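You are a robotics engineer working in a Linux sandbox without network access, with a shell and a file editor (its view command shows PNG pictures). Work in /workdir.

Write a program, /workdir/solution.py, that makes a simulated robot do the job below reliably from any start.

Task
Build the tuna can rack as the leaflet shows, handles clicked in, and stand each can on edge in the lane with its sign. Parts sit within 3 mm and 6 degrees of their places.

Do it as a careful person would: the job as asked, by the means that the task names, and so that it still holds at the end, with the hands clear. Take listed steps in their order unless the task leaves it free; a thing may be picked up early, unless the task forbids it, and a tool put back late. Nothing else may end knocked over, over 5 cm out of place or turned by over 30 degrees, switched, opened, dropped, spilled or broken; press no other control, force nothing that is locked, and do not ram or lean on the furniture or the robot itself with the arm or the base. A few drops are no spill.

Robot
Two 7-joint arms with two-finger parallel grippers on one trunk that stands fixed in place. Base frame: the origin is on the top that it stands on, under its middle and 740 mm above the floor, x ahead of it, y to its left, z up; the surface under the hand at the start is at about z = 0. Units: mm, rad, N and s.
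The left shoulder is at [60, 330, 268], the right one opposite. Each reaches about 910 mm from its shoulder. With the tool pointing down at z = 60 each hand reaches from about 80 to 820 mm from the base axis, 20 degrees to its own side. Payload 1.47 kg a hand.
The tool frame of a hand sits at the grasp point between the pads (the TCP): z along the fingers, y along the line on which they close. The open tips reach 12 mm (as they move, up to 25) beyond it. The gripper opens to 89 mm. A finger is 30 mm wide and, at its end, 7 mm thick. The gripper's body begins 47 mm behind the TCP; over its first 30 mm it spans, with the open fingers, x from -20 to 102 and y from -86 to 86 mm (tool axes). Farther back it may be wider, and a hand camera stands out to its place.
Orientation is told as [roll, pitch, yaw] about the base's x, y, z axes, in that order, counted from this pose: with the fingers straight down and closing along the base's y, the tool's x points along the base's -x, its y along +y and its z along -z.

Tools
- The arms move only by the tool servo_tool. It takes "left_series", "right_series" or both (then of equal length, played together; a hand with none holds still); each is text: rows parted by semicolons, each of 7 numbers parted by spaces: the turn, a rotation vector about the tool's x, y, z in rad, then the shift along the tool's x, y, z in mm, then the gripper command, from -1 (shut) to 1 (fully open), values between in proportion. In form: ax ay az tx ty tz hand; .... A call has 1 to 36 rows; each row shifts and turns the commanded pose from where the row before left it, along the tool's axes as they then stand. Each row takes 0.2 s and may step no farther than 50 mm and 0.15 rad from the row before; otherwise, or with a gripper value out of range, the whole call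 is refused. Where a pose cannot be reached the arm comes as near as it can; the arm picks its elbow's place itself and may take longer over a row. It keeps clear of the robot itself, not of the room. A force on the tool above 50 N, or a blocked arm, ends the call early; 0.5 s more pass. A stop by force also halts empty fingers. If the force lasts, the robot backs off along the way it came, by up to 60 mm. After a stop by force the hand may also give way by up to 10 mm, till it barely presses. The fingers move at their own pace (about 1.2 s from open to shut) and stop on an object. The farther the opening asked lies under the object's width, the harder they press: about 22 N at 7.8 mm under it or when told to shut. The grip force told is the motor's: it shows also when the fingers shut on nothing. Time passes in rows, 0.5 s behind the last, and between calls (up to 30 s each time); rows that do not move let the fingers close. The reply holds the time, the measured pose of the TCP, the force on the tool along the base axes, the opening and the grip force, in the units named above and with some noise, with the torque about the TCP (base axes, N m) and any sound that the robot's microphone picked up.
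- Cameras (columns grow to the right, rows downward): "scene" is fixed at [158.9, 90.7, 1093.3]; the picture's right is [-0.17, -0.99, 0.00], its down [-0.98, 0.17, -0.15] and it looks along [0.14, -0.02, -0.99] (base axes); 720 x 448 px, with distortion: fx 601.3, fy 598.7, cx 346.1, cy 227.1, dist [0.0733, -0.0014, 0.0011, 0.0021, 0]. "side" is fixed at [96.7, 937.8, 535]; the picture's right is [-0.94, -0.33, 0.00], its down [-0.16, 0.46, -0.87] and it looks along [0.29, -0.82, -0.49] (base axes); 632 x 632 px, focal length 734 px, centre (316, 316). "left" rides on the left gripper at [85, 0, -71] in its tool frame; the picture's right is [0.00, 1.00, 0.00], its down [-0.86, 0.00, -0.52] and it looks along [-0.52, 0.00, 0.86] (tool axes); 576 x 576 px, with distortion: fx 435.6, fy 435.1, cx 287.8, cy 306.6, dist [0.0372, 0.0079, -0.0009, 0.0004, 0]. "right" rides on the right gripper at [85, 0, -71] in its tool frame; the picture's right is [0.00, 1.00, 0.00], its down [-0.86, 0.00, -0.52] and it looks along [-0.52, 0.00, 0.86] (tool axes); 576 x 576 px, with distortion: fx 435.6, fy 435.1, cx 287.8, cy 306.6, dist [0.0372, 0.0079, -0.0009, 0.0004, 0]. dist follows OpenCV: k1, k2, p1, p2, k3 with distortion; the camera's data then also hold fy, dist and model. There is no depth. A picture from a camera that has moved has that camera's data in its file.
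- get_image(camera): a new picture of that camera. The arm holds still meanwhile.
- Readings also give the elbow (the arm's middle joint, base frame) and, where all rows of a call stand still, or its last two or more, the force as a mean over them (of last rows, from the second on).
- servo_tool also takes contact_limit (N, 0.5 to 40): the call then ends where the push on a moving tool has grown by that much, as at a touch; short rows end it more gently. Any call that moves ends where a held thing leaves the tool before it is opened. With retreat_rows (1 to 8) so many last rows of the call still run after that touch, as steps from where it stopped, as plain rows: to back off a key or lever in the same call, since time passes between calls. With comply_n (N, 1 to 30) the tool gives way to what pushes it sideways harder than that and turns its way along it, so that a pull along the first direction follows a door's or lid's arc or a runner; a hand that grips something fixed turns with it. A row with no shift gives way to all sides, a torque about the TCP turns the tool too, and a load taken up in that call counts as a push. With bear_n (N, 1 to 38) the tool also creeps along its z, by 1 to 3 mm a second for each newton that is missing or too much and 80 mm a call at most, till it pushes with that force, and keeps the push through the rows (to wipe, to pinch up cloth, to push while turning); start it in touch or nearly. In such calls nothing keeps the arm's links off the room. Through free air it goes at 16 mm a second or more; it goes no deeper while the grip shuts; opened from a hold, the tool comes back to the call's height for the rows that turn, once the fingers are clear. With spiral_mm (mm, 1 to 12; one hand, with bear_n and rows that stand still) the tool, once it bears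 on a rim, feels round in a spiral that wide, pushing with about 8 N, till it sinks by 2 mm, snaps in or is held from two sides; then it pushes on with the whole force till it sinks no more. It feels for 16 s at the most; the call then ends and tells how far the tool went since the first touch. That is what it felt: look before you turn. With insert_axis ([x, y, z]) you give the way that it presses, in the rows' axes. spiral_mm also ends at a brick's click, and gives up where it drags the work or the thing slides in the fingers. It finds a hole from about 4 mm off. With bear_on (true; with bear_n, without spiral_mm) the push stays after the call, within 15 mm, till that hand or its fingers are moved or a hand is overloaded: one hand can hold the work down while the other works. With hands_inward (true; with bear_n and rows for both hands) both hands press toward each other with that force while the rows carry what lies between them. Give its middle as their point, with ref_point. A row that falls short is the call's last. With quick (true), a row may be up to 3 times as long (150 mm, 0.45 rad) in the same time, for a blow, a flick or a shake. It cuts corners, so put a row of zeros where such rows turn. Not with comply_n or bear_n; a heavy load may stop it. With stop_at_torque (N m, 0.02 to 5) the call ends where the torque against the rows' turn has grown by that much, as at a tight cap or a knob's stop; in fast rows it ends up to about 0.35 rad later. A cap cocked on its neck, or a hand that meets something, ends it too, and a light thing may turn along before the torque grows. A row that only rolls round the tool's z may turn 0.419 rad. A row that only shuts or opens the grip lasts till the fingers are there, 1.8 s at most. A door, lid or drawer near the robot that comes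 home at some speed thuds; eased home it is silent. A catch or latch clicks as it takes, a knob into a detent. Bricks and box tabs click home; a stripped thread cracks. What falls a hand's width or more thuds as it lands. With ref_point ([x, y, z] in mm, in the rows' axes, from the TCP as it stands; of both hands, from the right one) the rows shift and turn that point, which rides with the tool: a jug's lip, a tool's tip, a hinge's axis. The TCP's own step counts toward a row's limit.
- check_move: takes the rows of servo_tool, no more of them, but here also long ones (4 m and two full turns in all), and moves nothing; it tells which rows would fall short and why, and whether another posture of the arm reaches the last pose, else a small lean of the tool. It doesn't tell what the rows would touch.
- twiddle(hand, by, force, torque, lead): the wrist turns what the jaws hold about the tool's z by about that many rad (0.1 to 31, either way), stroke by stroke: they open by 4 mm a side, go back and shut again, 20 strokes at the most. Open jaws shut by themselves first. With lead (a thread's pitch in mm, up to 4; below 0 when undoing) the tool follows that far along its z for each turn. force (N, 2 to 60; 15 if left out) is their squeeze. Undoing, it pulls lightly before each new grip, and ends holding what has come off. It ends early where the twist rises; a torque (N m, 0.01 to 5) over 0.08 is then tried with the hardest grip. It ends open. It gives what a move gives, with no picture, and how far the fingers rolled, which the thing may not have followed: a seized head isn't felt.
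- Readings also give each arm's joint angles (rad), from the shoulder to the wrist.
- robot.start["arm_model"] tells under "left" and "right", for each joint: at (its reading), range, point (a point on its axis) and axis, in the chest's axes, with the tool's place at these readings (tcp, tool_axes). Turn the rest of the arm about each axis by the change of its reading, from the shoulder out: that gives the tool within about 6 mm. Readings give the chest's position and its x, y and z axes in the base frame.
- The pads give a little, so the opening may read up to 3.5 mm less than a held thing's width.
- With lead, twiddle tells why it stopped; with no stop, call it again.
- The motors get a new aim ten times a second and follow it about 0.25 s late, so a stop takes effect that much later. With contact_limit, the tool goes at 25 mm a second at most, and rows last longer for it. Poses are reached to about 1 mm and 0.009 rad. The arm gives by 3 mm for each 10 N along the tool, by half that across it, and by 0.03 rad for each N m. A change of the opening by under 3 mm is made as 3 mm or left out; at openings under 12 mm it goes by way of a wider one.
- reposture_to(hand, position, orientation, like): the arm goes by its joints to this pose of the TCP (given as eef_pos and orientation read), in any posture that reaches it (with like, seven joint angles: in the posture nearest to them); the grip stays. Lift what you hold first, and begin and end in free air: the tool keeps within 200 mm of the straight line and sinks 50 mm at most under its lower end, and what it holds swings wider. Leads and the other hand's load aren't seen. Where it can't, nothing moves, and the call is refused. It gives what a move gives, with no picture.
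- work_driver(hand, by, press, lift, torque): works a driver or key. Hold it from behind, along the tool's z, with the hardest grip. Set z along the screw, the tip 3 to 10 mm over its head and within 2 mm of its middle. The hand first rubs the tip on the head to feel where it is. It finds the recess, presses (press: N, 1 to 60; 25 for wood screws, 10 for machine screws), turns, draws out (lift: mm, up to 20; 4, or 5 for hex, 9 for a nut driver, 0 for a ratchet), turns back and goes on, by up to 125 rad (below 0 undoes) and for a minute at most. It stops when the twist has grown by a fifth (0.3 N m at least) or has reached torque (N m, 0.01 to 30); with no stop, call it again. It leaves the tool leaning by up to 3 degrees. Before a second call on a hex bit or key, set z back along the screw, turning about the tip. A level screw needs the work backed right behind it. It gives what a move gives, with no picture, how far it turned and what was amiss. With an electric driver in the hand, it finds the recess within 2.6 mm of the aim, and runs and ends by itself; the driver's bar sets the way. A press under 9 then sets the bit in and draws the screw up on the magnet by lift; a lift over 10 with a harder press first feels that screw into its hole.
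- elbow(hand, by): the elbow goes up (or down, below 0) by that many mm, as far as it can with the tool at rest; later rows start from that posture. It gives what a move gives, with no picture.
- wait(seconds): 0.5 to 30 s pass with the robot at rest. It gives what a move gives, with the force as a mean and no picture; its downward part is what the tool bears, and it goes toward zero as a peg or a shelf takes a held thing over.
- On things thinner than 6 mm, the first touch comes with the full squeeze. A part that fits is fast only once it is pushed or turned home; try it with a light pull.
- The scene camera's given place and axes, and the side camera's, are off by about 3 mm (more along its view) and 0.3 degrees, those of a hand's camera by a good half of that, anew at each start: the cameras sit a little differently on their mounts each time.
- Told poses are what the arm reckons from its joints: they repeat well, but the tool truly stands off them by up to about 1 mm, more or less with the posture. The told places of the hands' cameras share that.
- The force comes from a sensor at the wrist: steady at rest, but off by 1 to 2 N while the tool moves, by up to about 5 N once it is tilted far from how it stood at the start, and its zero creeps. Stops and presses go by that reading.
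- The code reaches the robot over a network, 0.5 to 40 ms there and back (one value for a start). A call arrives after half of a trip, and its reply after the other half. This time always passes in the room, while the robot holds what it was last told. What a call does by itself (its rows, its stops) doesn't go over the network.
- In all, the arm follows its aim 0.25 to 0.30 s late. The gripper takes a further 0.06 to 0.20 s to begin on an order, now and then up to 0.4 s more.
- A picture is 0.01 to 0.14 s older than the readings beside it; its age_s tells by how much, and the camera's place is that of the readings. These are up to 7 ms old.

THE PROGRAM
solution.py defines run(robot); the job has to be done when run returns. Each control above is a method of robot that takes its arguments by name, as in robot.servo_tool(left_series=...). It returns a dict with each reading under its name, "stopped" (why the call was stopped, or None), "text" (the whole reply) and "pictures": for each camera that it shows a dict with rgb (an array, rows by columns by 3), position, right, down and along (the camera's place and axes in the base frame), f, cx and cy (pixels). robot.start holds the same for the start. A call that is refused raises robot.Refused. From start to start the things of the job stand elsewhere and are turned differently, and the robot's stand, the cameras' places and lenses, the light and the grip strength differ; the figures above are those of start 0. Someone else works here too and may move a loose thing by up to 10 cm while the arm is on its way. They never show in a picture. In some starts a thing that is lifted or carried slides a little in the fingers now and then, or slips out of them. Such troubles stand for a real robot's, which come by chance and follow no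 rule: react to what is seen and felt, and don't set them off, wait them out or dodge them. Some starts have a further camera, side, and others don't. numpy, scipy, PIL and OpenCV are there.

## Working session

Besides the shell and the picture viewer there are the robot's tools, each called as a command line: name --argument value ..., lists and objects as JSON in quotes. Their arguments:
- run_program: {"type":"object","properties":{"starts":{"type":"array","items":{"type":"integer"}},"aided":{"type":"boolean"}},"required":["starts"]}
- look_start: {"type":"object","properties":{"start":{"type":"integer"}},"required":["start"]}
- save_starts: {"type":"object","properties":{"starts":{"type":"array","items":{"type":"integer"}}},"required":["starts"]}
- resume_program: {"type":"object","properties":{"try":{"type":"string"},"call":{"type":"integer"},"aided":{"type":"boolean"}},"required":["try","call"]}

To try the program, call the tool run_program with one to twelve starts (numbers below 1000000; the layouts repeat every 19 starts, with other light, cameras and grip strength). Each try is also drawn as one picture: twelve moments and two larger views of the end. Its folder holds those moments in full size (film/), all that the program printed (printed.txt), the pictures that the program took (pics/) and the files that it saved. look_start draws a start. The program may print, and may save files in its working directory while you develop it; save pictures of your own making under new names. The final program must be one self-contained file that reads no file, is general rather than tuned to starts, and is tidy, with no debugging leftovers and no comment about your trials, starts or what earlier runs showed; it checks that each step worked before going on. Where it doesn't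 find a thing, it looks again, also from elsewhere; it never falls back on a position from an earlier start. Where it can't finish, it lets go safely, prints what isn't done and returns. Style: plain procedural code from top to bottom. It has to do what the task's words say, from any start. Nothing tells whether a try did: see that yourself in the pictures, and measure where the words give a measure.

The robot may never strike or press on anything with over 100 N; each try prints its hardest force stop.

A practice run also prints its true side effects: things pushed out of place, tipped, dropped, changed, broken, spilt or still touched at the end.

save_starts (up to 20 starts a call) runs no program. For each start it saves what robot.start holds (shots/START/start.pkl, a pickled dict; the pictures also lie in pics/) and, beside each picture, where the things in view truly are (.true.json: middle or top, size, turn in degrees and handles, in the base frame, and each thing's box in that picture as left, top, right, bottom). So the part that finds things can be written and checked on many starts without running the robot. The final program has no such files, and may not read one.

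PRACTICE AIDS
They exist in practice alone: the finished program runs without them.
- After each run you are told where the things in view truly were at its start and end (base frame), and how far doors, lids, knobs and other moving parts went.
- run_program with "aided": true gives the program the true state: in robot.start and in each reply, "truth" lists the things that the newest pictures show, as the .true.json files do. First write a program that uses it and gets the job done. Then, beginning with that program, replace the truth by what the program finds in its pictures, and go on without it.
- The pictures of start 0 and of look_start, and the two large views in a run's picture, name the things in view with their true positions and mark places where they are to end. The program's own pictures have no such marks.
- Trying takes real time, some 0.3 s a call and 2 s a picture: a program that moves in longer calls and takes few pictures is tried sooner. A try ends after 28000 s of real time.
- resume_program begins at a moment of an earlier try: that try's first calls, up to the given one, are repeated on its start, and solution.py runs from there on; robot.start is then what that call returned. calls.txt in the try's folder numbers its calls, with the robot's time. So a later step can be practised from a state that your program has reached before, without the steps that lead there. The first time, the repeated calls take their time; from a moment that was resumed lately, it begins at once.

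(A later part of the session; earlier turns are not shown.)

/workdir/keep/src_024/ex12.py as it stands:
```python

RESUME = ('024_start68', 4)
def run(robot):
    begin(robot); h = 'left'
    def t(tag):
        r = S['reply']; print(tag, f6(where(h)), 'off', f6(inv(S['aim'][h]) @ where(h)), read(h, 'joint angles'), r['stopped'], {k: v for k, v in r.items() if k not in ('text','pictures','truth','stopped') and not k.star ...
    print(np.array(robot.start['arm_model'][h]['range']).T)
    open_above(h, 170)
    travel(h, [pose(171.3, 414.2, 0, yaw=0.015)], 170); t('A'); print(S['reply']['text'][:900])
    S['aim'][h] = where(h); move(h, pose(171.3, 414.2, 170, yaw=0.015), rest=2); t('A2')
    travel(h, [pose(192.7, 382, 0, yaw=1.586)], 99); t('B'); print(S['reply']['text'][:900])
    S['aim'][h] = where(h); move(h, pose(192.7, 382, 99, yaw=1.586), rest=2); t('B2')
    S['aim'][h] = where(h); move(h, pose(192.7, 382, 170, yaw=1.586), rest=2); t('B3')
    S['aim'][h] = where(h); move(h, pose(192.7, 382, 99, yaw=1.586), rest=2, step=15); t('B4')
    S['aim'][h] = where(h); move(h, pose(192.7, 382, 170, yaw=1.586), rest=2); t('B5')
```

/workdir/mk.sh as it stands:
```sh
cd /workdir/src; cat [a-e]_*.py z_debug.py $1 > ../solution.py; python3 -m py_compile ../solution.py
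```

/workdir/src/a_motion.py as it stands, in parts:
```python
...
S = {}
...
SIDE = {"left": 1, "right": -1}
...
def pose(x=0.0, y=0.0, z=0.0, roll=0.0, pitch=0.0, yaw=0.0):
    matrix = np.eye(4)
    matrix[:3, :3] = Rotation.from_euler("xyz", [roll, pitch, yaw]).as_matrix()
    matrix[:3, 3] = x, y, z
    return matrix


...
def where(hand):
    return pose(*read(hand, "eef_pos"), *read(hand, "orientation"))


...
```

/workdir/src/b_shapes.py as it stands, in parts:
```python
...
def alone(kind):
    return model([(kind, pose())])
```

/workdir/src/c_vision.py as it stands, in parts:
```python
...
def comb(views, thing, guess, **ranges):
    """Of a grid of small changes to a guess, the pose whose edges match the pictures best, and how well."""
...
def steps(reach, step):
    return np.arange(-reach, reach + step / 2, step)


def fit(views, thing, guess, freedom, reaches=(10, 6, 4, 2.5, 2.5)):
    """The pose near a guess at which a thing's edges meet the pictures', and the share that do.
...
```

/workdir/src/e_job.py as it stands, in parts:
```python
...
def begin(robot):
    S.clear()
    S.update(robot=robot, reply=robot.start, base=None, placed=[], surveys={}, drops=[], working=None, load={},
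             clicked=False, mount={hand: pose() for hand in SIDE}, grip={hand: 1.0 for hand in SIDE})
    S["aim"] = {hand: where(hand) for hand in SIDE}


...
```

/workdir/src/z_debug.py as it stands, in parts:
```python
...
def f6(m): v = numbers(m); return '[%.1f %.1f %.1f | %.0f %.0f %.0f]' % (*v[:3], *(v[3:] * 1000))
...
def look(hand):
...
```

```bash
cd /workdir; tail -n +301 src/e_*.py; cat src/z_debug.py src/ex11.py
```

```text
def clear_base(kind, colour, spot):
    return fetch_fallen(kind, colour, spot, base_only=True)


def pick(kind, colour, dropped):
    """Find a part and take it, looking ever farther for it.

    What has just dropped on the base comes first, then what stands, which makes room round what lies.
    Gives the hand, the part's pose in it, and whether that pose is sure.
    """
    home = "right" if kind in ("sign", "can") else "left"
    x, y = SIDE_SPOT[home]
    drops = [spot for other, spot in S["drops"][::-1] if other == kind]
    farther = [(x + 50, y + 60), (x - 50, y), (x + 50, y - 60), MIDDLE_SPOT, SIDE_SPOT[OTHER[home]], (x, y)]
    searches = ([(clear_base, spot) for spot in drops[:dropped]] + [(fetch_standing, (x, y))] * 2
                + [(fetch_fallen, spot) for spot in drops]
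                + [(fetch, spot) for fetch in (fetch_standing, fetch_fallen) for spot in farther])
    for fetch, spot in searches:
        try:
            taken = fetch(kind, colour, spot)
            if taken:
                return *taken, fetch is fetch_standing
        except OutOfReach:
            if S["load"]:
                raise
    raise GiveUp(f"found no {kind} to take")


# ---------------------------------------------------------------- placing

SIDEWAYS = (0, 0.5, -0.5, 0, 1.0, -1.0, 1.6, -1.6)
HOPS = (0, 1.3, -1.3, 2.6, -2.6, 3.9, -3.9)
ROUND = ((0, 0), (1, 0), (-1, 0), (0, 1), (0, -1), (2, 0), (-2, 0), (1, 1), (-1, -1), (1, -1), (-1, 1), (0, 2), (0, -2))
IN_HAND = {"handle": [1, 0.3, 0.3, 0.03, 0.003, 0.005], "rail": [0.1, 0.5, 0.1, 0.002, 0.001, 0.004]}


def height_over(hand, held, target):
    return (inv(target) @ where(hand) @ held)[2, 3]


def flat_beside(kind, spot):
    """A flat place near a part's spot on which it can stand; for a rail, the panels' tops."""
    inward = -np.copysign(16, spot[1, 3])
    shift = {"panel": pose(14), "sign": pose(0, -8.5), "handle": pose(0, 10), "rail": pose(10, inward, 32)}[kind]
    return S["base"] @ shift @ level(spot, 0)


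def slide_felt(hand, held, flat):
    """Stand the held part on a flat place, and tell how much lower it hangs than thought."""
    if move(hand, flat @ pose(z=14) @ inv(held), contact_limit=5):
        move(hand, flat @ pose(z=-4) @ inv(held), step=2, contact_limit=3)
    return height_over(hand, held, flat)


def take_again(hand, kind, place):
    held = take(hand, kind, level(place))
    if held is None:
        raise Lost(hand)
    return held


def regrip(hand, kind, flat):
    """Take a fresh grip on the part that stands on a flat place. Gives its pose in the hand."""
    if kind != "handle":
        let_go(hand, 7)
        move(hand, S["aim"][hand] @ pose(z=35), step=8)
        return take_again(hand, kind, flat)
    let_go(hand, 4)
    grip = max((flat @ turn @ GRIP_AT[kind] for turn in EITHER_WAY),
               key=lambda grip: grip[:3, 0] @ where(hand)[:3, 0])
    move(hand, grip, step=4, contact_limit=5)
    if not grasp(hand, THICK[kind]):
        raise Lost(hand)
    return inv(GRIP_AT[kind])


def slot_in(hand, kind, held, target):
    """Dip a plate's near corner into its slot, slide it to the slot's end, level it and lower it."""
    half, rim = SIZE[kind][0] / 2, -(inv(S["base"]) @ target)[2, 3]

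    def corner(x, y, z, lift=5.8):
        return target @ pose(x - half, y, z, pitch=-lift / (2 * half)) @ pose(half) @ inv(held)

    for y in SIDEWAYS:
        if not move(hand, corner(3.5, y, rim + 4), contact_limit=15):
            return False
        if move(hand, corner(3.5, y, rim - 3.5), step=2, contact_limit=4):
            move(hand, corner(-2.5, y, rim - 3.5), step=1, contact_limit=2.5)
            x = (inv(target) @ S["aim"][hand] @ held @ pose(-half))[0, 3] + half
            if move(hand, corner(x, y, 2.5, 0), step=0.5, contact_limit=10):
                move(hand, corner(x + 0.6, y, -3, 0), step=1.5, contact_limit=6)
                if height_over(hand, held, target) < 2.5:
                    return True
        move(hand, S["aim"][hand] @ pose(z=4))
    return False


def lap_on(hand, kind, held, target):
    """Lower a rail into the panels' notches, and hop along until its own notches take the panels."""
    for y in HOPS[:5]:
        if not move(hand, target @ pose(0, y, 34) @ inv(held), contact_limit=15):
            return False
        for x in HOPS + (0,):
            move(hand, level(target @ pose(x, y) @ inv(held), S["aim"][hand][2, 3]))
            move(hand, target @ pose(x, y, 7) @ inv(held), step=2, contact_limit=5)
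            height = height_over(hand, held, target)
            if height < 11:
                return True
            move(hand, S["aim"][hand] @ pose(z=3))
            if height > 22:
                break
        else:
            return True
    return False


def click_in(hand, kind, held, target):
    """Feel a handle's pins into their holes and push until it clicks."""
    for x, y in ROUND:
        move(hand, S["aim"][hand] @ pose(z=3))
        move(hand, target @ pose(0.9 * x, 0.9 * y, 12) @ inv(held), contact_limit=15)
        move(hand, target @ pose(0.9 * x, 0.9 * y, -3) @ inv(held), step=2, contact_limit=5)
        if height_over(hand, held, target) < 7:
            move(hand, S["aim"][hand] @ pose(z=-12), step=2, contact_limit=18)
            return True
    return False


def set_down(hand, kind, held, target):
    """Lower a can into its lane, at the other end if a can has rolled into the way."""
    across = 2 * (MIDDLE_Y - (inv(S["base"]) @ target)[1, 3])
    hover = S["aim"][hand][2, 3]
    for shift in (0, across):
        spot = pose(*S["base"][:3, 1] * shift) @ target
        move(hand, level(spot @ inv(held), hover))
        move(hand, spot @ pose(z=-3) @ inv(held), step=4, contact_limit=4)
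        if height_over(hand, held, spot) < 12:
            return True
        move(hand, level(S["aim"][hand], hover))
    return False


def press_home(hand, kind, target, force):
    """Push on a part's top with shut fingers, and tell how much too high it sits."""
    top = target @ pose(z=SIZE[kind][2] + FINGER_TIP)
    move(hand, top @ pose(z=22), step=10)
    move(hand, width=0)
    move(hand, top @ pose(z=-3 - force / 3), step=3, contact_limit=force)
    height = (inv(top) @ where(hand))[2, 3]
    move(hand, top @ pose(z=30), width=20)
    return height


PUT = {"panel": slot_in, "sign": slot_in, "rail": lap_on, "handle": click_in, "can": set_down}


def sight_held(view, kind, held):
    freedom = IN_HAND.get(kind, [1.5, 0.5, 0.1, 0.002, 0.001, 0.004])
    place, share = fit([view], alone(kind), view["hand"] @ held, freedom)
    return inv(view["hand"]) @ place, share


def put(hand, kind, held, sure, spot):
    """Carry a part to its spot on the base, put it in and check that it sits."""
    top = BASE_TOP + max([0] + [place[2, 3] + SIZE[other][2] for other, place in S["placed"]])
    doubt, S["clicked"] = 0.47, False
    for _ in range(10):
        hover = max(top + 20, 60) - held[2, 3]
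        options = [S["base"] @ spot @ turn @ inv(held) for turn in EITHER_WAY]
        turned = spot if travel(hand, options, hover) is options[0] else spot @ HALF_TURN
        view = look(hand)
        seen = sight_held(view, kind, held)[0] if sure else held
        base, share = sight_base(past(view, kind, view["hand"] @ seen), S["base"])
        if share < doubt + 0.03 * apart(base, S["base"]):
            find_base(hand, (kind, held))
            doubt = 0.28
            continue
        S["base"] = level(base)
        target = S["base"] @ turned
        if kind != "can":
            flat = flat_beside(kind, turned)
            move(hand, level(flat @ inv(seen), hover))
            slide = slide_felt(hand, seen, flat)
            if slide > 2 or not sure:
                held, sure = regrip(hand, kind, flat), True
                continue
            seen = seen @ pose(z=-slide)
            move(hand, S["aim"][hand] @ pose(z=4))
        if not PUT[kind](hand, kind, seen, target):
            sure = kind == "can"
            continue
        if kind == "can":
            let_go(hand, 5)
            move(hand, S["aim"][hand] @ pose(z=30), step=10)
            return
        let_go(hand, 8)
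        height = press_home(hand, kind, target, 35 if kind == "handle" and not S["clicked"] else 8)
        if height < 1.5 or S["clicked"]:
            return
        held = take_again(hand, kind, target @ pose(z=height + 1))
    raise GiveUp(f"the {kind} does not go in")


# ---------------------------------------------------------------- the job

def leaflet_steps():
    """Kind, colour and pose on the base of each part, in the leaflet's order."""
    return ([("panel", None, pose(x, MIDDLE_Y, -8, yaw=QUARTER)) for x in PANEL_X]
            + [("rail", None, pose(0, MIDDLE_Y + y, 2)) for y in (-74.5, 74.5)]
            + [("handle", "dark", pose(x, MIDDLE_Y, -9, yaw=QUARTER)) for x in HANDLE_X]
            + [("sign", colour, pose(x, SIGN_Y, -9)) for colour, x in LANE_X.items()]
            + [("can", colour, pose(x * 1.02, MIDDLE_Y + y, yaw=QUARTER))
               for colour, x in LANE_X.items() for y in (34.5, -34.5)])


def begin(robot):
    S.clear()
    S.update(robot=robot, reply=robot.start, base=None, placed=[], surveys={}, drops=[], working=None, load={},
             clicked=False, mount={hand: pose() for hand in SIDE}, grip={hand: 1.0 for hand in SIDE})
    S["aim"] = {hand: where(hand) for hand in SIDE}


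def empty_hands():
    """Set down what the hands still hold where they are, open them and draw them back."""
    loaded = [hand for hand, thickness in S["load"].items() if holding(hand, thickness)]
    S["load"].clear()
    for hand in (S["working"], OTHER[S["working"]]):
        S["aim"][hand] = where(hand)
        if hand in loaded:
            move(hand, level(where(hand)), contact_limit=10)
            move(hand, level(where(hand), 20), step=4, contact_limit=4)
        let_go(hand, 12)
        if hand == S["working"]:
            rise(hand, TRAVEL_Z)
        else:
            park(hand)


def build_in(kind, colour, spot):
    """Fetch one part and put it in, starting over if it slips out of the fingers."""
    for attempt in range(6):
        try:
            hand, held, sure = pick(kind, colour, attempt > 0)
            put(hand, kind, held, sure, spot)
            S["placed"].append((kind, spot))
            return
        except Lost as loss:
            S["drops"].append((kind, tuple(where(loss.args[0])[:2, 3])))
            S["surveys"].clear()
            empty_hands()
    raise GiveUp(f"the {kind} keeps slipping")


def run(robot):
    begin(robot)
    try:
        for hand in ("right", "left"):
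            calibrate(hand)
        for kind, colour, spot in leaflet_steps():
            build_in(kind, colour, spot)
        park(S["working"])
        print("The rack is built and filled.")
    except (GiveUp, robot.Refused) as trouble:
        undone = [f"{colour or ''} {kind}".strip() for kind, colour, _ in leaflet_steps()[len(S["placed"]):]]
        print(f"Stopped: {trouble}. Not put in: {', '.join(undone) or 'nothing'}.")
        try:
            empty_hands()
            park(S["working"])
        except (GiveUp, robot.Refused):
            print("The arms could not be parked.")


# ---------------------------------------------------------------- development only
import pickle, time
np.set_printoptions(suppress=True, linewidth=220, precision=3)
_log = open('log.txt', 'w'); D = {'n': 0, 'truth': {}, 'tag': ''}
def log(*a): print(*a, file=_log, flush=True)
def f6(m): v = numbers(m); return '[%.1f %.1f %.1f | %.0f %.0f %.0f]' % (*v[:3], *(v[3:] * 1000))
def _extra(r): return {a: b for a, b in r.items() if 'as much as was asked' not in str(b) and a not in ('stopped','text','time_s','chest position','chest axes','truth','pictures') and not a.startswith(('left','right'))} or ''
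def _wrap(name, after, before=None):
    f = globals()[name]
    def g(*a, **k):
        if before: before(*a, **k)
        r = f(*a, **k); after(r, *a, **k); return r
    globals()[name] = g
def say(*a): print(*a, end='; ')
def _stop(r):
    s = r['stopped']
    return '' if not s else 'TOUCH' if 'as much as was asked' in s else 'STOP ' + s
def _mv(ok, hand, goal=None, width=None, **k):
    r = S['reply']
    rel = ' rel ' + f6(inv(D['target']) @ where(hand) @ D['held']) if D.get('target') is not None else ''
    log(f"   t{r['time_s']:.1f} {hand[0]}", rel or f6(where(hand)), 'off', f6(inv(S['aim'][hand]) @ where(hand)), 'F', *read(hand,'wrist_force'), 'T', *read(hand,'ft_torque'), 'w', read(hand,'gripper_width'), read(hand,'finger_force'), {a:b for a,b in k.items() if a not in('rest','step')} or '', _stop(r), _extra(r), 'SHORT' if falls_short(r) else '')
_wrap('move', _mv)
_wrap('reposture', lambda ok, hand, goal, j: log(f"   t{S['reply']['time_s']:.1f} {hand[0]} rp", f6(goal), read(hand, 'joint angles'), '' if ok else 'FAILED ' + str(S['reply']['stopped']), 'w', read(hand,'gripper_width'), _extra(S['reply'])))
def look(hand):
    r = S['robot'].get_image(camera=hand); p = r['pictures'][hand]
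    v = make_view(hand, p, where(hand), read(hand, 'gripper_width'))
    D['n'] += 1; name = 'v%03d' % D['n']
    cv2.imwrite(name + '.png', p['rgb'][..., ::-1], [cv2.IMWRITE_PNG_COMPRESSION, 1])
    meta = {k: x for k, x in v.items() if k not in ('rgb', 'image', 'grain')}
    meta.update(width=read(hand, 'gripper_width'), truth=r.get('truth'), base=S['base'], placed=list(S['placed']), tag=D['tag'], side=hand, held=D.get('held'))
    pickle.dump(meta, open(name + '.pkl', 'wb')); log('  look', name, hand, D['tag'])
    D['now'] = r.get('truth') or []
    return v
def _near(kind, P):
    c = carry(P, [0, 0, SIZE[kind][2] / 2]); key = {'can': 'tuna can', 'base': 'rack base'}.get(kind, kind)
    ts = [t for t in D.get('now', []) if key in t['name']]
    if not ts: return ''
    t = min(ts, key=lambda t: norm(c - t['centre']))
    e = P[:3, :3].T @ (t['centre'] - c)
    return 'truth-est %.1f %.1f %.1f yaw %.1f tilt %s' % (*e, (t['yaw'] - np.degrees(numbers(P)[5]) + 90) % 180 - 90, t['tilt'])
_wrap('sight_base', lambda r, v, g, reach=4: log('  base', f6(r[0]), 'moved', f6(inv(g) @ r[0]), 'share %.2f' % r[1], _near('base', r[0])))
_wrap('sight', lambda r, vs, kind, g, reach: len(vs) == 1 and log('  sight', kind, f6(r[0][0]), 'moved', f6(inv(g) @ r[0][0]), 'share %.2f' % r[0][1], _near(kind, r[0][0])))
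_wrap('sight_held', lambda r, v, kind, held: log('  held', kind, f6(r[0]), 'moved', f6(inv(held) @ r[0]), 'share %.2f' % r[1], _near(kind, v['hand'] @ r[0])))
_wrap('find_parts', lambda r, vs, kind, colour, c: log('  found', kind, colour, *[f6(p) for p in r]))
_wrap('mount_error', lambda r, *a: log('  mount', f6(r[0]), 'base', f6(r[1]), 'misfit %.2f' % r[2]))
_wrap('pick', lambda r, kind, colour, d: D.update(tag=f'put {kind}', held=r[1]), lambda kind, colour, d: (log('PICK', len(S['placed']), kind, colour), D.update(tag=f'pick {kind}', held=None)))
for _k, _f in list(PUT.items()):
    def _g(hand, kind, held, target, _f=_f):
        D.update(target=target, held=held); log('  INSERT', kind); r = _f(hand, kind, held, target); D['target'] = None; log('  ->', r); r or say('not in', len(S['placed'])); return r
    PUT[_k] = _g

CHECK_COUNTS = True
class _Robot:
    def __init__(s, r):
        s.r, s.start, s.Refused = r, r.start, r.Refused
    def __getattr__(s, k):
        def call(**a):
            r = getattr(s.r, k)(**a); D['calls'] = D.get('calls', 0) + (k != 'check_move' or CHECK_COUNTS)
            if k == 'check_move' and (falls_short(r) or not D.get('cm')): D['cm'] = 1; log('  CHECK', r['text'][:300].replace('\n', ' / '))
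            return r
        return call
def _save(*a):
    n = len(S['placed']); log('STATE', n, 'after call', D.get('calls', 0))
    pickle.dump(({k: v for k, v in S.items() if k not in ('robot', 'reply', 'surveys')}, D.get('calls', 0)), open(f'state{n}.pkl', 'wb'))
_wrap('pick', lambda *a: None, _save)
def _begun(r, robot):
    S['robot'] = _Robot(robot)
    if 'RESUME' in globals():
        st, D['calls'] = pickle.load(open('/workdir/runs/%s/state%d.pkl' % RESUME, 'rb')); S.update(st)
_wrap('begin', _begun)

_wrap('slide_felt', lambda r, *a: log('  slide %.1f' % r))
_wrap('press_home', lambda r, *a: r > 1 and say('high', len(S['placed']), round(r, 1)))
_wrap('press_home', lambda r, hand, kind, t, f: log('  pressed', kind, f, 'height %.1f' % r))

def _lost():
    D['lift'] = D.get('lift', 0)
    hand = S['working']; r = S['reply']; log('LOST', f6(where(hand)), r['stopped'], r.get('heard')); D['target'] = None
    say('LOST', len(S['placed']), D['tag'][:4], '%d,%d,%d' % tuple(where(hand)[:3, 3]), 'c%d' % D['calls'])
_wrap('empty_hands', lambda r: None, _lost)
def _fallen(r, vs, kind, *a):
    for p in r: log('  fallen', kind, f6(p), 'core', core(kind, p)[:3, 3].round(1))
    for t in D['now']:
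        if kind in t['name'] and kind != 'can' and t['tilt'] > 2: log('     true', t['centre'], t['yaw'], t['tilt'])
    log(' SEARCHED call', D['calls']); say('F', *['%d,%d,%d/%d' % (*core(kind, p)[:3, 3], np.degrees(np.arccos(p[2, 2]))) for p in r[:1]])
_wrap('find_fallen', _fallen)
_wrap('grab', lambda r, *a: (log('  grabbed', r is not None and f6(r)), say('g+' if r is not None else 'g-')), lambda *a: log(' GRAB'))
_wrap('shove', lambda r, *a: None, lambda *a: (log(' SHOVE', a[3:]), say('sh')))
_wrap('hand_over', lambda r, *a: say('handed'), lambda *a: log(' HAND OVER'))
_wrap('regrip', lambda r, *a: None, lambda *a: log(' REGRIP'))
_wrap('find_base', lambda r, *a: None, lambda *a: log(' FIND BASE'))
if True:
    _build, _cal = build_in, calibrate
    def calibrate(hand):
        if 'RESUME' not in globals(): _cal(hand)
    def build_in(kind, colour, spot):
        D['step'] = D.get('step', -1) + 1
        if D['step'] >= len(S['placed']): _build(kind, colour, spot)

_wrap('slide_felt', lambda r, *a: r > 2 and say('slide', len(S['placed']), round(r, 1)))

_steps, _put = leaflet_steps, put
LAST = 6
def leaflet_steps(): return _steps()[:LAST]
def put(hand, kind, held, sure, spot):
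    if 'rng' not in D:
        st = S['robot'].start; D['rng'] = np.random.default_rng(int(abs(st['left_eef_pos'][0] * 1000 + st['right_eef_pos'][1] * 10)) + SEED)
        D['inject'] = {int(D['rng'].integers(a, b)) for a, b in RANGES}
    rng = D['rng']
    if len(S['placed']) in D['inject']:
        D['inject'].remove(len(S['placed']))
        at = where(hand); f = rng.choice([0, 0.15, 0.4, 0.9], p=[.4, .3, .15, .15]); z = 170 if f else rng.uniform(125, 170)
        move(hand, level(at, z)); goal = level(at, z); goal[:2, 3] += f * (S['base'] - at)[:2, 3]
        move(hand, goal @ pose(yaw=rng.uniform(-1, 1) * f * 0.7, roll=rng.choice([-.2, .2])))
        S['load'].clear(); move(hand, width=THICK[kind] + 18)
        raise Lost(hand)
    _put(hand, kind, held, sure, spot)
SEED, RANGES = 1, ((0, 4), (4, 6))
_park = park
def park(hand):
    _park(hand)
    if len(S['placed']) == LAST and hand == S['working'] and not D.get('seen'):
        D['seen'] = 1
        try:
            take_turn('right'); move('right', width=20); travel('right', [pose(250, -160, 130, yaw=-0.2)], 130); D['tag'] = 'front'; look('right'); _park('right')
        except GiveUp: pass
```

```bash
cd /workdir; ls runs/027_start14 | head -20; grep -n "HAND OVER\|LOST\|fallen\|GRAB\|STATE\|grabbed\|SEARCHED\|true" runs/027_start14/log.txt | head -80; cat tmp/lg.py; cat tmp/ed.py
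```

```text
calls.txt
film
film.png
log.txt
pics
printed.txt
solution.py
state0.pkl
state1.pkl
state2.pkl
state3.pkl
state4.pkl
state5.pkl
v001.pkl
v001.png
v002.pkl
v002.png
v003.pkl
v003.png
v004.pkl
39:STATE 0 after call 21
85:STATE 1 after call 58
122:STATE 2 after call 88
138:LOST [340.7 284.9 170.0 | -201 0 2868] None None
143:STATE 2 after call 106
158:  fallen panel [364.0 363.7 10.4 | -5 4 3124] core [363.9 363.6  30.4]
159:     true [348.0, 286.0, 39.0] -44.0 13
160: SEARCHED call 118
204:STATE 3 after call 155
229:     true [347.0, 285.0, 40.0] -43.0 11
230: SEARCHED call 176
302:  fallen panel [343.0 287.1 19.7 | 93 -175 2380] core [346.8 286.   39.3]
303:     true [347.0, 285.0, 40.0] -43.0 11
304: SEARCHED call 240
305: GRAB
338:  grabbed [65.0 0.0 -44.0 | 0 0 -3142]
386:STATE 4 after call 316
416:LOST [194.8 427.7 147.4 | -199 -4 -1578] None thud
422:STATE 4 after call 348
437:  fallen rail [136.1 434.6 9.8 | -1675 40 1973] core [120.5 427.9   8. ]
438:  fallen rail [238.8 419.9 9.5 | 1 -3 1563] core [238.8 419.9  26.5]
439:     true [120.0, 426.0, 9.0] -67.0 95
440: SEARCHED call 361
493:STATE 5 after call 409
517:  fallen rail [135.8 434.4 9.8 | -1675 41 1973] core [120.3 427.7   8. ]
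518:     true [120.0, 426.0, 9.0] -67.0 95
519: SEARCHED call 430
520: GRAB
529:  grabbed [-55.0 -17.0 -20.0 | 1571 0 3142]
530: HAND OVER
540:LOST [338.2 -39.4 257.1 | -0 -3 -4] stopped in row 3 (right hand): the force on the tool changed by as much as was asked; the commanded pose now lies on the row's line, as far along as the tool got None
548:STATE 5 after call 460
562:  fallen rail [323.4 -23.3 17.9 | -2041 0 -3105] core [323.9 -38.4  10.2]
563:     true [325.0, -39.0, 10.0] 2.0 117
564: SEARCHED call 472
565: GRAB
624:  grabbed False
659:  fallen rail [384.7 -21.9 18.0 | -2021 -0 -3105] core [385.2 -37.2  10.6]
660:  fallen rail [247.2 100.6 24.9 | 124 3 -1533] core [245.1 100.5  41.7]
661:     true [386.0, -38.0, 10.0] 2.0 116
662: SEARCHED call 562
663: GRAB
721:  grabbed False
722: GRAB
759:  grabbed [-63.0 0.0 -41.8 | -0 0 0]
833:LOST [394.3 149.0 300.0 | 3 0 -2178] None None
import sys,re
# compact log viewer: run, first pattern occurrence n, lines
L=open(f'/workdir/runs/{sys.argv[1]}/log.txt').read().split('\n')
idx=[i for i,l in enumerate(L) if re.search(sys.argv[2],l)]
i=idx[int(sys.argv[3])]; n=int(sys.argv[4]); keep=sys.argv[5] if len(sys.argv)>5 else ''
for l in L[i:i+n]:
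    if keep and not re.search(keep,l): continue
    l=re.sub(r"off \[.*?\] ","",l); l=re.sub(r" T \S+ \S+ \S+","",l); l=l.replace("{'contact_limit': ","{"); l=re.sub(r'\s+',' ',l)
    if ' rp ' in l: l=re.sub(r'\] \[(.*?)\]',lambda m:'] j5=%s'%m[1].split(', ')[4],l,count=1)
    print(l[:170])
def sub(f,a,b,n=1):
    s=open(f).read(); assert s.count(a)>=1,(f,a); assert n!=1 or s.count(a)==1,(f,a,s.count(a)); open(f,'w').write(s.replace(a,b))
def swap(f,a,b,new):
    s=open(f).read(); i=s.index(a); j=s.index(b,i+1) if b else len(s); open(f,'w').write(s[:i]+new+s[j:])
A,B,C,D,E,Z=('/workdir/src/'+n+'.py' for n in ('a_motion','b_shapes','c_vision','d_search','e_job','z_debug'))
```

```bash
cd /workdir; sed -n '520,547p' runs/027_start14/log.txt | cut -c1-260; echo ...; sed -n '565,600p' runs/027_start14/log.txt | cut -c1-200; grep -n "look" runs/027_start14/log.txt | sed -n '40,70p'
```

```text
 GRAB
   t760.8 l [221.3 532.9 279.6 | 4 -2 -944] off [0.4 -0.3 -0.4 | 4 -2 -0] F -0.3 0.5 -0.2 T -0.08 -0.05 -0.02 w 45.2 0.1    
   t765.4 l rp [97.6 478.6 200.0 | 0 0 1973] [-0.079, -0.883, -0.658, 2.688, 2.621, -1.264, 1.609]  w 45.2 
   t766.7 l [97.7 478.4 139.7 | 0 0 1971] off [-0.2 -0.0 -0.3 | 0 0 -2] F -0.2 0.5 -0.1 T -0.07 -0.04 -0.01 w 45.2 0.0    
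   t768.7 l [92.3 480.2 103.7 | -56 37 1974] off [0.3 0.1 0.0 | -4 -4 0] F -0.2 0.6 0.0 T -0.11 -0.05 -0.01 w 45.2 0.0 {'contact_limit': 5}   
   t772.5 l [96.1 478.6 41.1 | -54 37 1973] off [-0.1 0.5 -0.7 | -2 -4 -1] F -0.3 0.7 -0.1 T -0.11 -0.06 -0.01 w 45.2 0.2 {'contact_limit': 4}   
   t775.0 l [96.7 478.9 25.7 | -54 37 1973] off [0.5 0.6 -0.0 | -2 -4 -1] F -0.4 0.6 0.5 T -0.08 -0.03 0.0 w 45.2 0.4 {'contact_limit': 3} TOUCH  
   t776.1 l [97.6 478.9 26.5 | -47 42 1976] off [0.1 -0.3 0.7 | 5 1 3] F -1.2 0.4 4.0 T -0.07 0.04 -0.01 w 34.0 28.1    
   t780.7 l [98.2 478.3 105.9 | -51 42 1979] off [-0.6 -0.5 0.1 | 1 1 6] F 0.7 1.5 -0.7 T -0.01 -0.06 0.12 w 34.0 28.1 {'contact_limit': 10}   
  grabbed [-55.0 -17.0 -20.0 | 1571 0 3142]
 HAND OVER
   t782.2 l [97.4 477.5 200.2 | 0 2 1969] off [-1.0 0.5 0.2 | -0 2 -4] F -0.2 0.5 -0.4 T -0.08 -0.05 0.0 w 34.5 28.0    
   t783.2 l [108.8 446.0 201.1 | 0 2 1969] off [0.0 0.0 -0.0 | -0 0 0] F 0.1 0.4 -0.1 T -0.06 0.01 -0.01 w 34.5 28.3    SHORT
   t791.5 l rp [285.0 -57.0 220.0 | 0 0 3142] [0.904, -0.059, 0.138, 2.131, 0.007, 1.073, 1.037]  w 34.0 
   t792.6 l [285.6 -57.4 220.2 | -3 0 3141] off [-0.6 0.4 0.2 | -3 0 -1] F -0.2 0.5 -0.6 T -0.08 -0.04 0.0 w 34.0 27.5    
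   t796.0 l [284.9 -19.7 217.2 | 1571 2 -3141] off [0.1 0.2 0.3 | 0 0 -2] F 1.5 2.0 0.4 T 0.11 0.0 -0.24 w 34.0 27.5    
   t797.5 r [329.8 -379.8 249.6 | -4 -2 -1570] off [-0.2 -0.2 -0.4 | -4 -2 1] F 0.5 -0.4 -0.4 T 0.09 0.08 0.04 w 25.5 0.0    
   t800.2 r rp [338.0 -40.0 330.0 | 0 0 0] [0.796, -0.265, 0.009, 2.026, 0.0, 1.379, -2.334]  w 25.5 
   t802.1 r [338.2 -39.8 329.6 | -0 -3 -4] off [0.2 0.2 -0.4 | -0 -3 -4] F 0.2 -0.3 -0.4 T 0.06 0.03 0.02 w 25.5 0.1    
   t806.0 r [338.2 -39.4 257.1 | -0 -3 -4] off [0.2 0.6 0.0 | -0 -3 -4] F 0.5 0.2 0.4 T 0.01 0.06 0.05 w 25.5 0.0 {'contact_limit': 5} TOUCH  
LOST [338.2 -39.4 257.1 | -0 -3 -4] stopped in row 3 (right hand): the force on the tool changed by as much as was asked; the commanded pose now lies on the row's line, as far along as the tool got None
   t807.2 r [338.1 -39.7 256.6 | -2 -3 -4] off [-0.1 -0.3 -0.5 | -2 0 -0] F 0.4 -0.2 -0.6 T 0.04 0.07 0.04 w 37.5 0.1    
   t809.7 l [284.7 -17.6 214.2 | 576 7 -3133] off [0.0 0.0 0.0 | 0 0 0] F 0.9 1.3 -0.1 T -0.14 0.12 -0.07 w 34.0 28.1 {'contact_limit': 10} TOUCH  
   t815.2 l [284.5 -17.3 93.6 | 215 -2 -3133] off [0.0 0.0 0.0 | -0 0 -0] F 0.1 0.6 -0.1 T -0.09 0.03 -0.01 w 34.0 27.5 {'contact_limit': 4}   SHORT
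   t816.3 l [284.5 -17.2 93.5 | 215 -2 -3133] off [-0.0 -0.1 -0.1 | -0 0 -0] F 0.0 0.6 0.2 T -0.09 -0.01 0.0 w 46.0 0.0    
   t817.1 l [284.5 -17.2 93.5 | 215 -2 -3133] off [0.0 0.0 0.0 | -0 0 -0] F 0.1 0.7 0.0 T -0.11 0.0 -0.01 w 46.0 0.1    SHORT
   t820.0 l rp [330.0 380.0 250.0 | 0 0 -1571] [-0.178, -0.71, -0.005, 2.581, -0.002, 1.271, 1.388]  w 46.0 
   t821.1 l [330.5 380.4 250.6 | 2 -2 -1572] off [-0.4 0.5 0.6 | 2 -2 -1] F -0.1 0.4 -0.1 T -0.06 -0.02 -0.01 w 46.0 0.1    
...
 GRAB
   t868.6 r [228.1 21.6 280.0 | -2 0 -628] off [-0.2 -0.0 0.0 | -2 0 -1] F 0.6 -0.3 -0.6 T 0.05 0.09 0.02 w 45.2 0.0    
   t872.0 r rp [269.1 -43.9 170.0 | 0 0 -3105] [0.887, -0.316, 0.052, 2.538, 0.016, 0.92, 0.89]  w 45.2 
   t873.1 r [269.2 -44.2 140.0 | 2 3 -3103] off [-0.1 0.3 0.0 | 2 3 2] F 0.4 -0.4 -0.7 T 0.06 0.08 0.04 w 45.2 0.0    
   t875.4 r [269.7 -62.8 102.3 | -237 -4 -3101] off [0.1 0.3 -0.3 | -2 -5 3] F 0.6 -0.3 -0.7 T 0.08 0.1 0.05 w 45.2 0.0 {'contact_limit': 5}   
   t879.1 r [269.2 -48.1 42.2 | -237 -4 -3101] off [0.1 0.0 -0.2 | -2 -5 3] F 0.2 -0.4 -0.6 T 0.1 0.05 0.04 w 45.2 0.1 {'contact_limit': 4}   
   t880.3 r [269.6 -47.3 39.4 | -235 -4 -3101] off [-0.4 -0.1 0.0 | 0 -5 3] F 0.3 -0.2 -0.1 T 0.05 0.06 0.05 w 45.2 0.1 {'contact_limit': 3} TOUCH  
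   t881.0 r [269.6 -47.4 39.4 | -235 -4 -3101] off [-0.4 0.0 0.0 | 0 -5 3] F 0.4 -0.2 -0.2 T 0.06 0.07 0.05 w 45.2 0.1    
   t884.2 r [269.9 -63.1 103.3 | -237 -2 -3101] off [-0.1 0.4 0.8 | -2 -3 3] F 0.8 -0.3 -0.9 T 0.07 0.12 0.06 w 45.2 0.1 {'contact_limit': 10}   
   t885.1 r [269.8 -63.1 169.3 | -5 4 -3101] off [0.0 0.6 -0.7 | -5 4 4] F 0.5 -0.3 -0.9 T 0.05 0.09 0.05 w 45.2 0.1    
   t885.9 r [269.7 -62.9 170.1 | -3 2 -3101] off [0.1 0.4 0.1 | -3 2 4] F 0.4 -0.5 -0.8 T 0.1 0.07 0.04 w 45.2 0.0    
   t887.8 r rp [379.0 -39.9 170.0 | 0 0 -3105] [0.742, -0.061, -0.003, 2.286, 0.002, 0.913, 0.696]  w 45.2 
   t889.8 r [378.8 -39.8 140.2 | -3 2 -3101] off [0.2 -0.1 0.2 | -3 2 4] F 0.2 -0.2 -0.7 T 0.04 0.04 0.05 w 45.2 0.0    
   t892.0 r [379.6 -57.8 102.7 | -234 2 -3103] off [0.1 -0.7 -0.1 | 1 1 2] F 0.4 -0.1 -0.8 T 0.06 0.08 0.04 w 45.2 0.0 {'contact_limit': 5}   
   t895.2 r [379.2 -47.5 59.0 | -232 3 -3103] off [0.1 -0.5 0.0 | 3 2 3] F 0.4 -0.2 -0.5 T 0.06 0.09 0.05 w 45.2 0.0 {'contact_limit': 4} TOUCH  
   t895.9 r [379.4 -48.4 59.5 | -232 3 -3103] off [-0.1 0.2 0.7 | 3 2 3] F 0.6 0.1 -0.9 T 0.07 0.1 0.06 w 45.2 0.0    
   t898.3 r [380.1 -58.8 103.5 | -234 3 -3103] off [-0.4 0.1 0.9 | 1 2 3] F 0.4 -0.3 -0.9 T 0.08 0.07 0.04 w 45.2 0.1 {'contact_limit': 10}   
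   t899.2 r [379.4 -59.1 169.7 | 0 -2 -3107] off [0.3 0.6 -0.3 | -0 -2 -2] F 0.5 -0.3 -1.1 T 0.04 0.08 0.03 w 45.2 0.0    
   t900.0 r [379.6 -58.3 170.4 | 2 -4 -3105] off [0.1 -0.2 0.4 | 2 -4 0] F 0.3 -0.3 -0.8 T 0.06 0.07 0.05 w 45.2 0.1    
   t901.2 r rp [254.1 -44.5 170.0 | 0 0 -3105] [0.941, -0.347, 0.033, 2.566, 0.016, 0.927, 0.927]  w 45.2 
   t902.3 r [254.3 -44.1 140.6 | 2 -4 -3105] off [-0.2 -0.4 0.6 | 2 -4 0] F 0.4 -0.1 -0.5 T 0.03 0.08 0.04 w 45.2 0.1    
   t904.6 r [255.6 -62.6 102.4 | -237 2 -3101] off [-0.8 -0.4 -0.4 | -2 1 4] F 0.2 0.0 -0.6 T 0.04 0.04 0.05 w 45.2 0.1 {'contact_limit': 5}   
   t908.3 r [254.1 -48.3 42.0 | -238 1 -3103] off [0.2 -0.3 -0.4 | -3 0 2] F 0.5 -0.1 -0.8 T 0.06 0.1 0.05 w 45.2 0.1 {'contact_limit': 4}   
   t909.5 r [254.6 -48.5 39.4 | -236 1 -3103] off [-0.3 0.6 0.0 | -1 0 2] F 0.6 -0.6 0.2 T 0.03 0.05 0.06 w 45.5 0.2 {'contact_limit': 3} TOUCH  
   t910.2 r [254.5 -48.4 39.4 | -236 2 -3101] off [-0.2 0.5 -0.0 | -1 1 4] F 0.6 -0.2 -0.2 T 0.04 0.04 0.06 w 45.2 0.2    
   t913.4 r [255.0 -63.0 102.8 | -238 3 -3101] off [-0.2 -0.1 0.1 | -3 2 5] F 0.3 -0.4 -0.9 T 0.11 0.06 0.05 w 45.2 0.1 {'contact_limit': 10}   
   t914.4 r [255.3 -63.1 170.0 | -3 -2 -3103] off [-0.5 0.0 0.0 | -3 -2 2] F 0.2 -0.2 -0.4 T 0.06 0.03 0.03 w 45.2 0.1    
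   t915.1 r [255.2 -63.1 169.9 | -2 -4 -3103] off [-0.4 0.0 -0.1 | -2 -4 2] F 0.2 -0.2 -0.7 T 0.05 0.04 0.03 w 45.2 0.0    
   t917.1 r rp [394.0 -39.3 170.0 | 0 0 -3105] [0.766, -0.021, -0.049, 2.241, -0.002, 0.922, 0.681]  w 45.2 
   t919.0 r [394.0 -39.3 140.2 | 0 0 -3103] off [0.0 -0.0 0.2 | 0 0 2] F 0.2 -0.3 -0.6 T 0.06 0.05 0.03 w 45.2 0.1    
   t921.2 r [395.1 -58.4 102.4 | -236 0 -3101] off [-0.4 0.5 -0.2 | -1 -1 4] F 0.4 -0.2 -0.8 T 0.06 0.06 0.05 w 45.2 0.0 {'contact_limit': 5}   
   t924.4 r [395.4 -47.9 61.8 | -236 0 -3101] off [-1.1 -0.2 0.0 | -1 -1 4] F 0.5 0.0 -0.6 T 0.04 0.09 0.05 w 45.2 0.1 {'contact_limit': 4} TOUCH  
   t925.1 r [394.1 -48.1 61.9 | -236 0 -3101] off [0.2 -0.1 0.1 | -1 -1 4] F 0.3 0.0 -0.6 T 0.05 0.05 0.04 w 45.2 0.1    
   t927.4 r [395.3 -58.1 102.8 | -237 2 -3101] off [-0.6 0.1 0.2 | -2 1 4] F 0.1 -0.1 -1.1 T 0.07 0.03 0.04 w 45.2 0.1 {'contact_limit': 10}   
   t928.3 r [394.9 -58.6 169.5 | -4 0 -3106] off [-0.2 0.6 -0.5 | -4 0 -1] F 0.4 -0.5 -0.8 T 0.07 0.06 0.02 w 45.2 0.0    
   t929.1 r [394.8 -57.7 169.8 | 0 0 -3105] off [-0.1 -0.3 -0.2 | 0 0 0] F 0.4 -0.3 -0.9 T 0.06 0.08 0.04 w 45.2 0.0    
296:  look v040 left pick panel
300:  look v041 left pick panel
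342:  look v042 left put panel
356:  look v043 left put panel
365:  look v044 left put panel
392:  look v045 left pick rail
396:  look v046 left pick rail
401:  look v047 left pick rail
407:  look v048 left pick rail
428:  look v049 left pick rail
432:  look v050 left pick rail
436:  look v051 left pick rail
444:  look v052 left pick rail
448:  look v053 left pick rail
453:  look v054 left pick rail
459:  look v055 left pick rail
468:  look v056 left put rail
499:  look v057 left pick rail
503:  look v058 left pick rail
508:  look v059 left pick rail
512:  look v060 left pick rail
516:  look v061 left pick rail
553:  look v062 right pick rail
557:  look v063 right pick rail
561:  look v064 right pick rail
638:  look v065 right pick rail
650:  look v066 right pick rail
654:  look v067 right pick rail
658:  look v068 right pick rail
763:  look v069 right put rail
769:  look v070 right put rail
```

View /workdir/runs/027_start14/film.png

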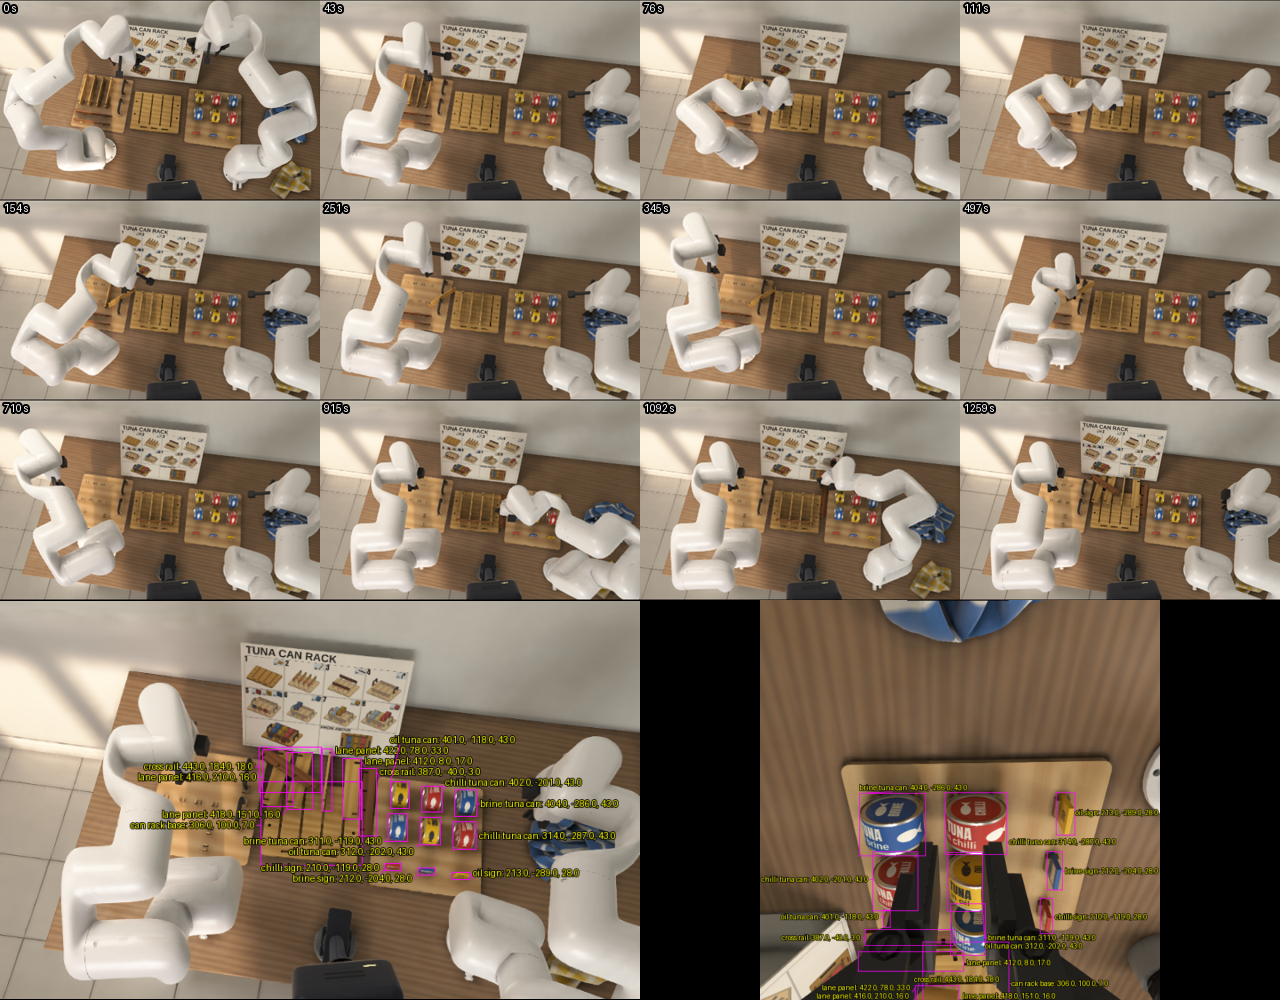

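```bash
cd /workdir; sed -n '436,456p' runs/027_start14/calls.txt | cut -c1-150; cat src/ex12.py
```

```text
436 772.5 s servo_tool
437 775.0 s servo_tool
438 776.1 s servo_tool
439 780.7 s servo_tool
440 782.2 s servo_tool
441 783.2 s servo_tool
442 785.0 s reposture_to
443 787.0 s reposture_to
444 788.3 s reposture_to
445 791.5 s reposture_to
446 792.6 s servo_tool
447 796.0 s servo_tool
448 797.5 s servo_tool
449 800.2 s reposture_to
450 802.1 s servo_tool
451 802.1 s check_move
452 806.0 s servo_tool
453 807.2 s servo_tool
454 809.7 s servo_tool
455 815.2 s servo_tool
456 816.3 s servo_tool

RESUME = ('024_start68', 4)
def run(robot):
    begin(robot); h = 'left'
    r = robot.check_move(**rows_to(h, S['aim'][h] @ pose(z=30))); print({k: str(v)[:300] for k, v in r.items()})
    try: travel(h, [pose(192.7, 382, 48, yaw=1.586)], 140)
    except OutOfReach as e: print(e)
    for w in (89, 20):
        move(h, width=w)
        for g in (pose(192.7, 382, 48, yaw=1.586), pose(170, 340, 48, yaw=1.586), pose(180, 400, 60, yaw=1.586, roll=-.6)):
            r = robot.check_move(**rows_to(h, g)); print(w, r['text'][:400])
    D['cm'] = 0; S['grip'][h] = 1
    print(robot.check_move(**rows_to(h, pose(192.7, 382, 48, yaw=1.586)))['text'])
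```

```bash
cd /workdir; cat > src/ex13.py <<'E'

RESUME = ('027_start14', 5)
def run(robot):
    begin(robot)
    S['grip'] = {'left': -1, 'right': 26 / 44.5 - 1}; S['aim'] = {h: where(h) for h in SIDE}
    v = look('right'); print([t for t in D['now'] if 'rail' in t['name']])
    up = pose(340, -40, 200)
    for a in (0.2, 0.4):
        p, s = comb([v], alone('rail'), up, y=steps(24, 1), yaw=steps(a, 0.02)); print(f6(p), s)
        p, s = fit([v], alone('rail'), p, [5, 5, 2, 0.02, 0.02, 0.1]); print(f6(p), s)
    look('left')
E
sh mk.sh ex13.py
```

```text
(no output)
```

resume_program --try "027_start14" --call 450 --aided true

```text
start 14: the program ran to its end; ended at 801 s after 2 calls; force stops 0; side effects: none; picture: runs/028_start14/film.png
truly, at the start (base frame, mm): can rack base middle [298.0, 98.0, 7.0], turned -88.0 degrees; lane panel middle [364.0, 497.0, 30.0], turned 0.0 degrees; lane panel middle [364.0, 452.0, 30.0], turned 0.0 degrees; lane panel middle [363.0, 407.0, 30.0], turned 0.0 degrees; lane panel middle [363.0, 362.0, 30.0], turned 0.0 degrees; cross rail middle [238.0, 418.0, 27.0], turned -90.0 degrees; cross rail middle [193.0, 418.0, 27.0], turned -90.0 degrees; brine sign middle [212.0, -204.0, 28.0], turned -89.0 degrees; brine tuna can middle [404.0, -286.0, 43.0], turned -179.0 degrees; brine tuna can middle [311.0, -117.0, 43.0], turned -179.0 degrees; oil sign middle [213.0, -289.0, 28.0], turned -89.0 degrees; oil tuna can middle [401.0, -116.0, 43.0], turned -179.0 degrees; oil tuna can middle [313.0, -202.0, 43.0], turned -179.0 degrees; chilli sign middle [210.0, -119.0, 28.0], turned -89.0 degrees; chilli tuna can middle [403.0, -201.0, 43.0], turned -179.0 degrees; chilli tuna can middle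 [314.0, -287.0, 43.0], turned -179.0 degrees
truly, at the end (base frame, mm): can rack base middle [301.0, 99.0, 7.0], turned -88.0 degrees; lane panel middle [312.0, 127.0, 26.0], turned 2.0 degrees; lane panel middle [311.0, 182.0, 26.0], turned 2.0 degrees; lane panel middle [316.0, 17.0, 26.0], turned -178.0 degrees; lane panel middle [314.0, 72.0, 26.0], turned 2.0 degrees; cross rail middle [239.0, 97.0, 33.0], turned 92.0 degrees; cross rail middle [153.0, 418.0, 9.0], turned -90.0 degrees; brine sign middle [212.0, -204.0, 28.0], turned -89.0 degrees; brine tuna can middle [404.0, -286.0, 43.0], turned -179.0 degrees; brine tuna can middle [311.0, -117.0, 43.0], turned -179.0 degrees; oil sign middle [213.0, -289.0, 28.0], turned -89.0 degrees; oil tuna can middle [401.0, -116.0, 43.0], turned -179.0 degrees; oil tuna can middle [313.0, -202.0, 43.0], turned -179.0 degrees; chilli sign middle [210.0, -119.0, 28.0], turned -89.0 degrees; chilli tuna can middle [403.0, -201.0, 43.0], turned -179.0 degrees; chilli tuna can middle [314.0, -287.0, 43.0], turned -179.0 degrees
[{'name': 'cross rail', 'centre': [239.0, 97.0, 33.0], 'size': [190.0, 6.0, 34.0], 'yaw': 92.0, 'tilt': 0, 'foot_top_z': [16.0, 50.0]}, {'name': 'cross rail', 'centre': [153.0, 418.0, 9.0], 'size': [190.0, 6.0, 34.0], 'yaw': -90.0, 'tilt': 112, 'foot_top_z': [0.0, 18.0]}]
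[340.0 -64.0 200.0 | 0 0 -20] 0.13821106012312953
[338.2 -64.2 199.4 | -7 11 -14] 0.18038178771538227
[340.0 -64.0 200.0 | 0 0 -20] 0.13821106012312953
[338.2 -64.2 199.4 | -7 11 -14] 0.18038178771534
```

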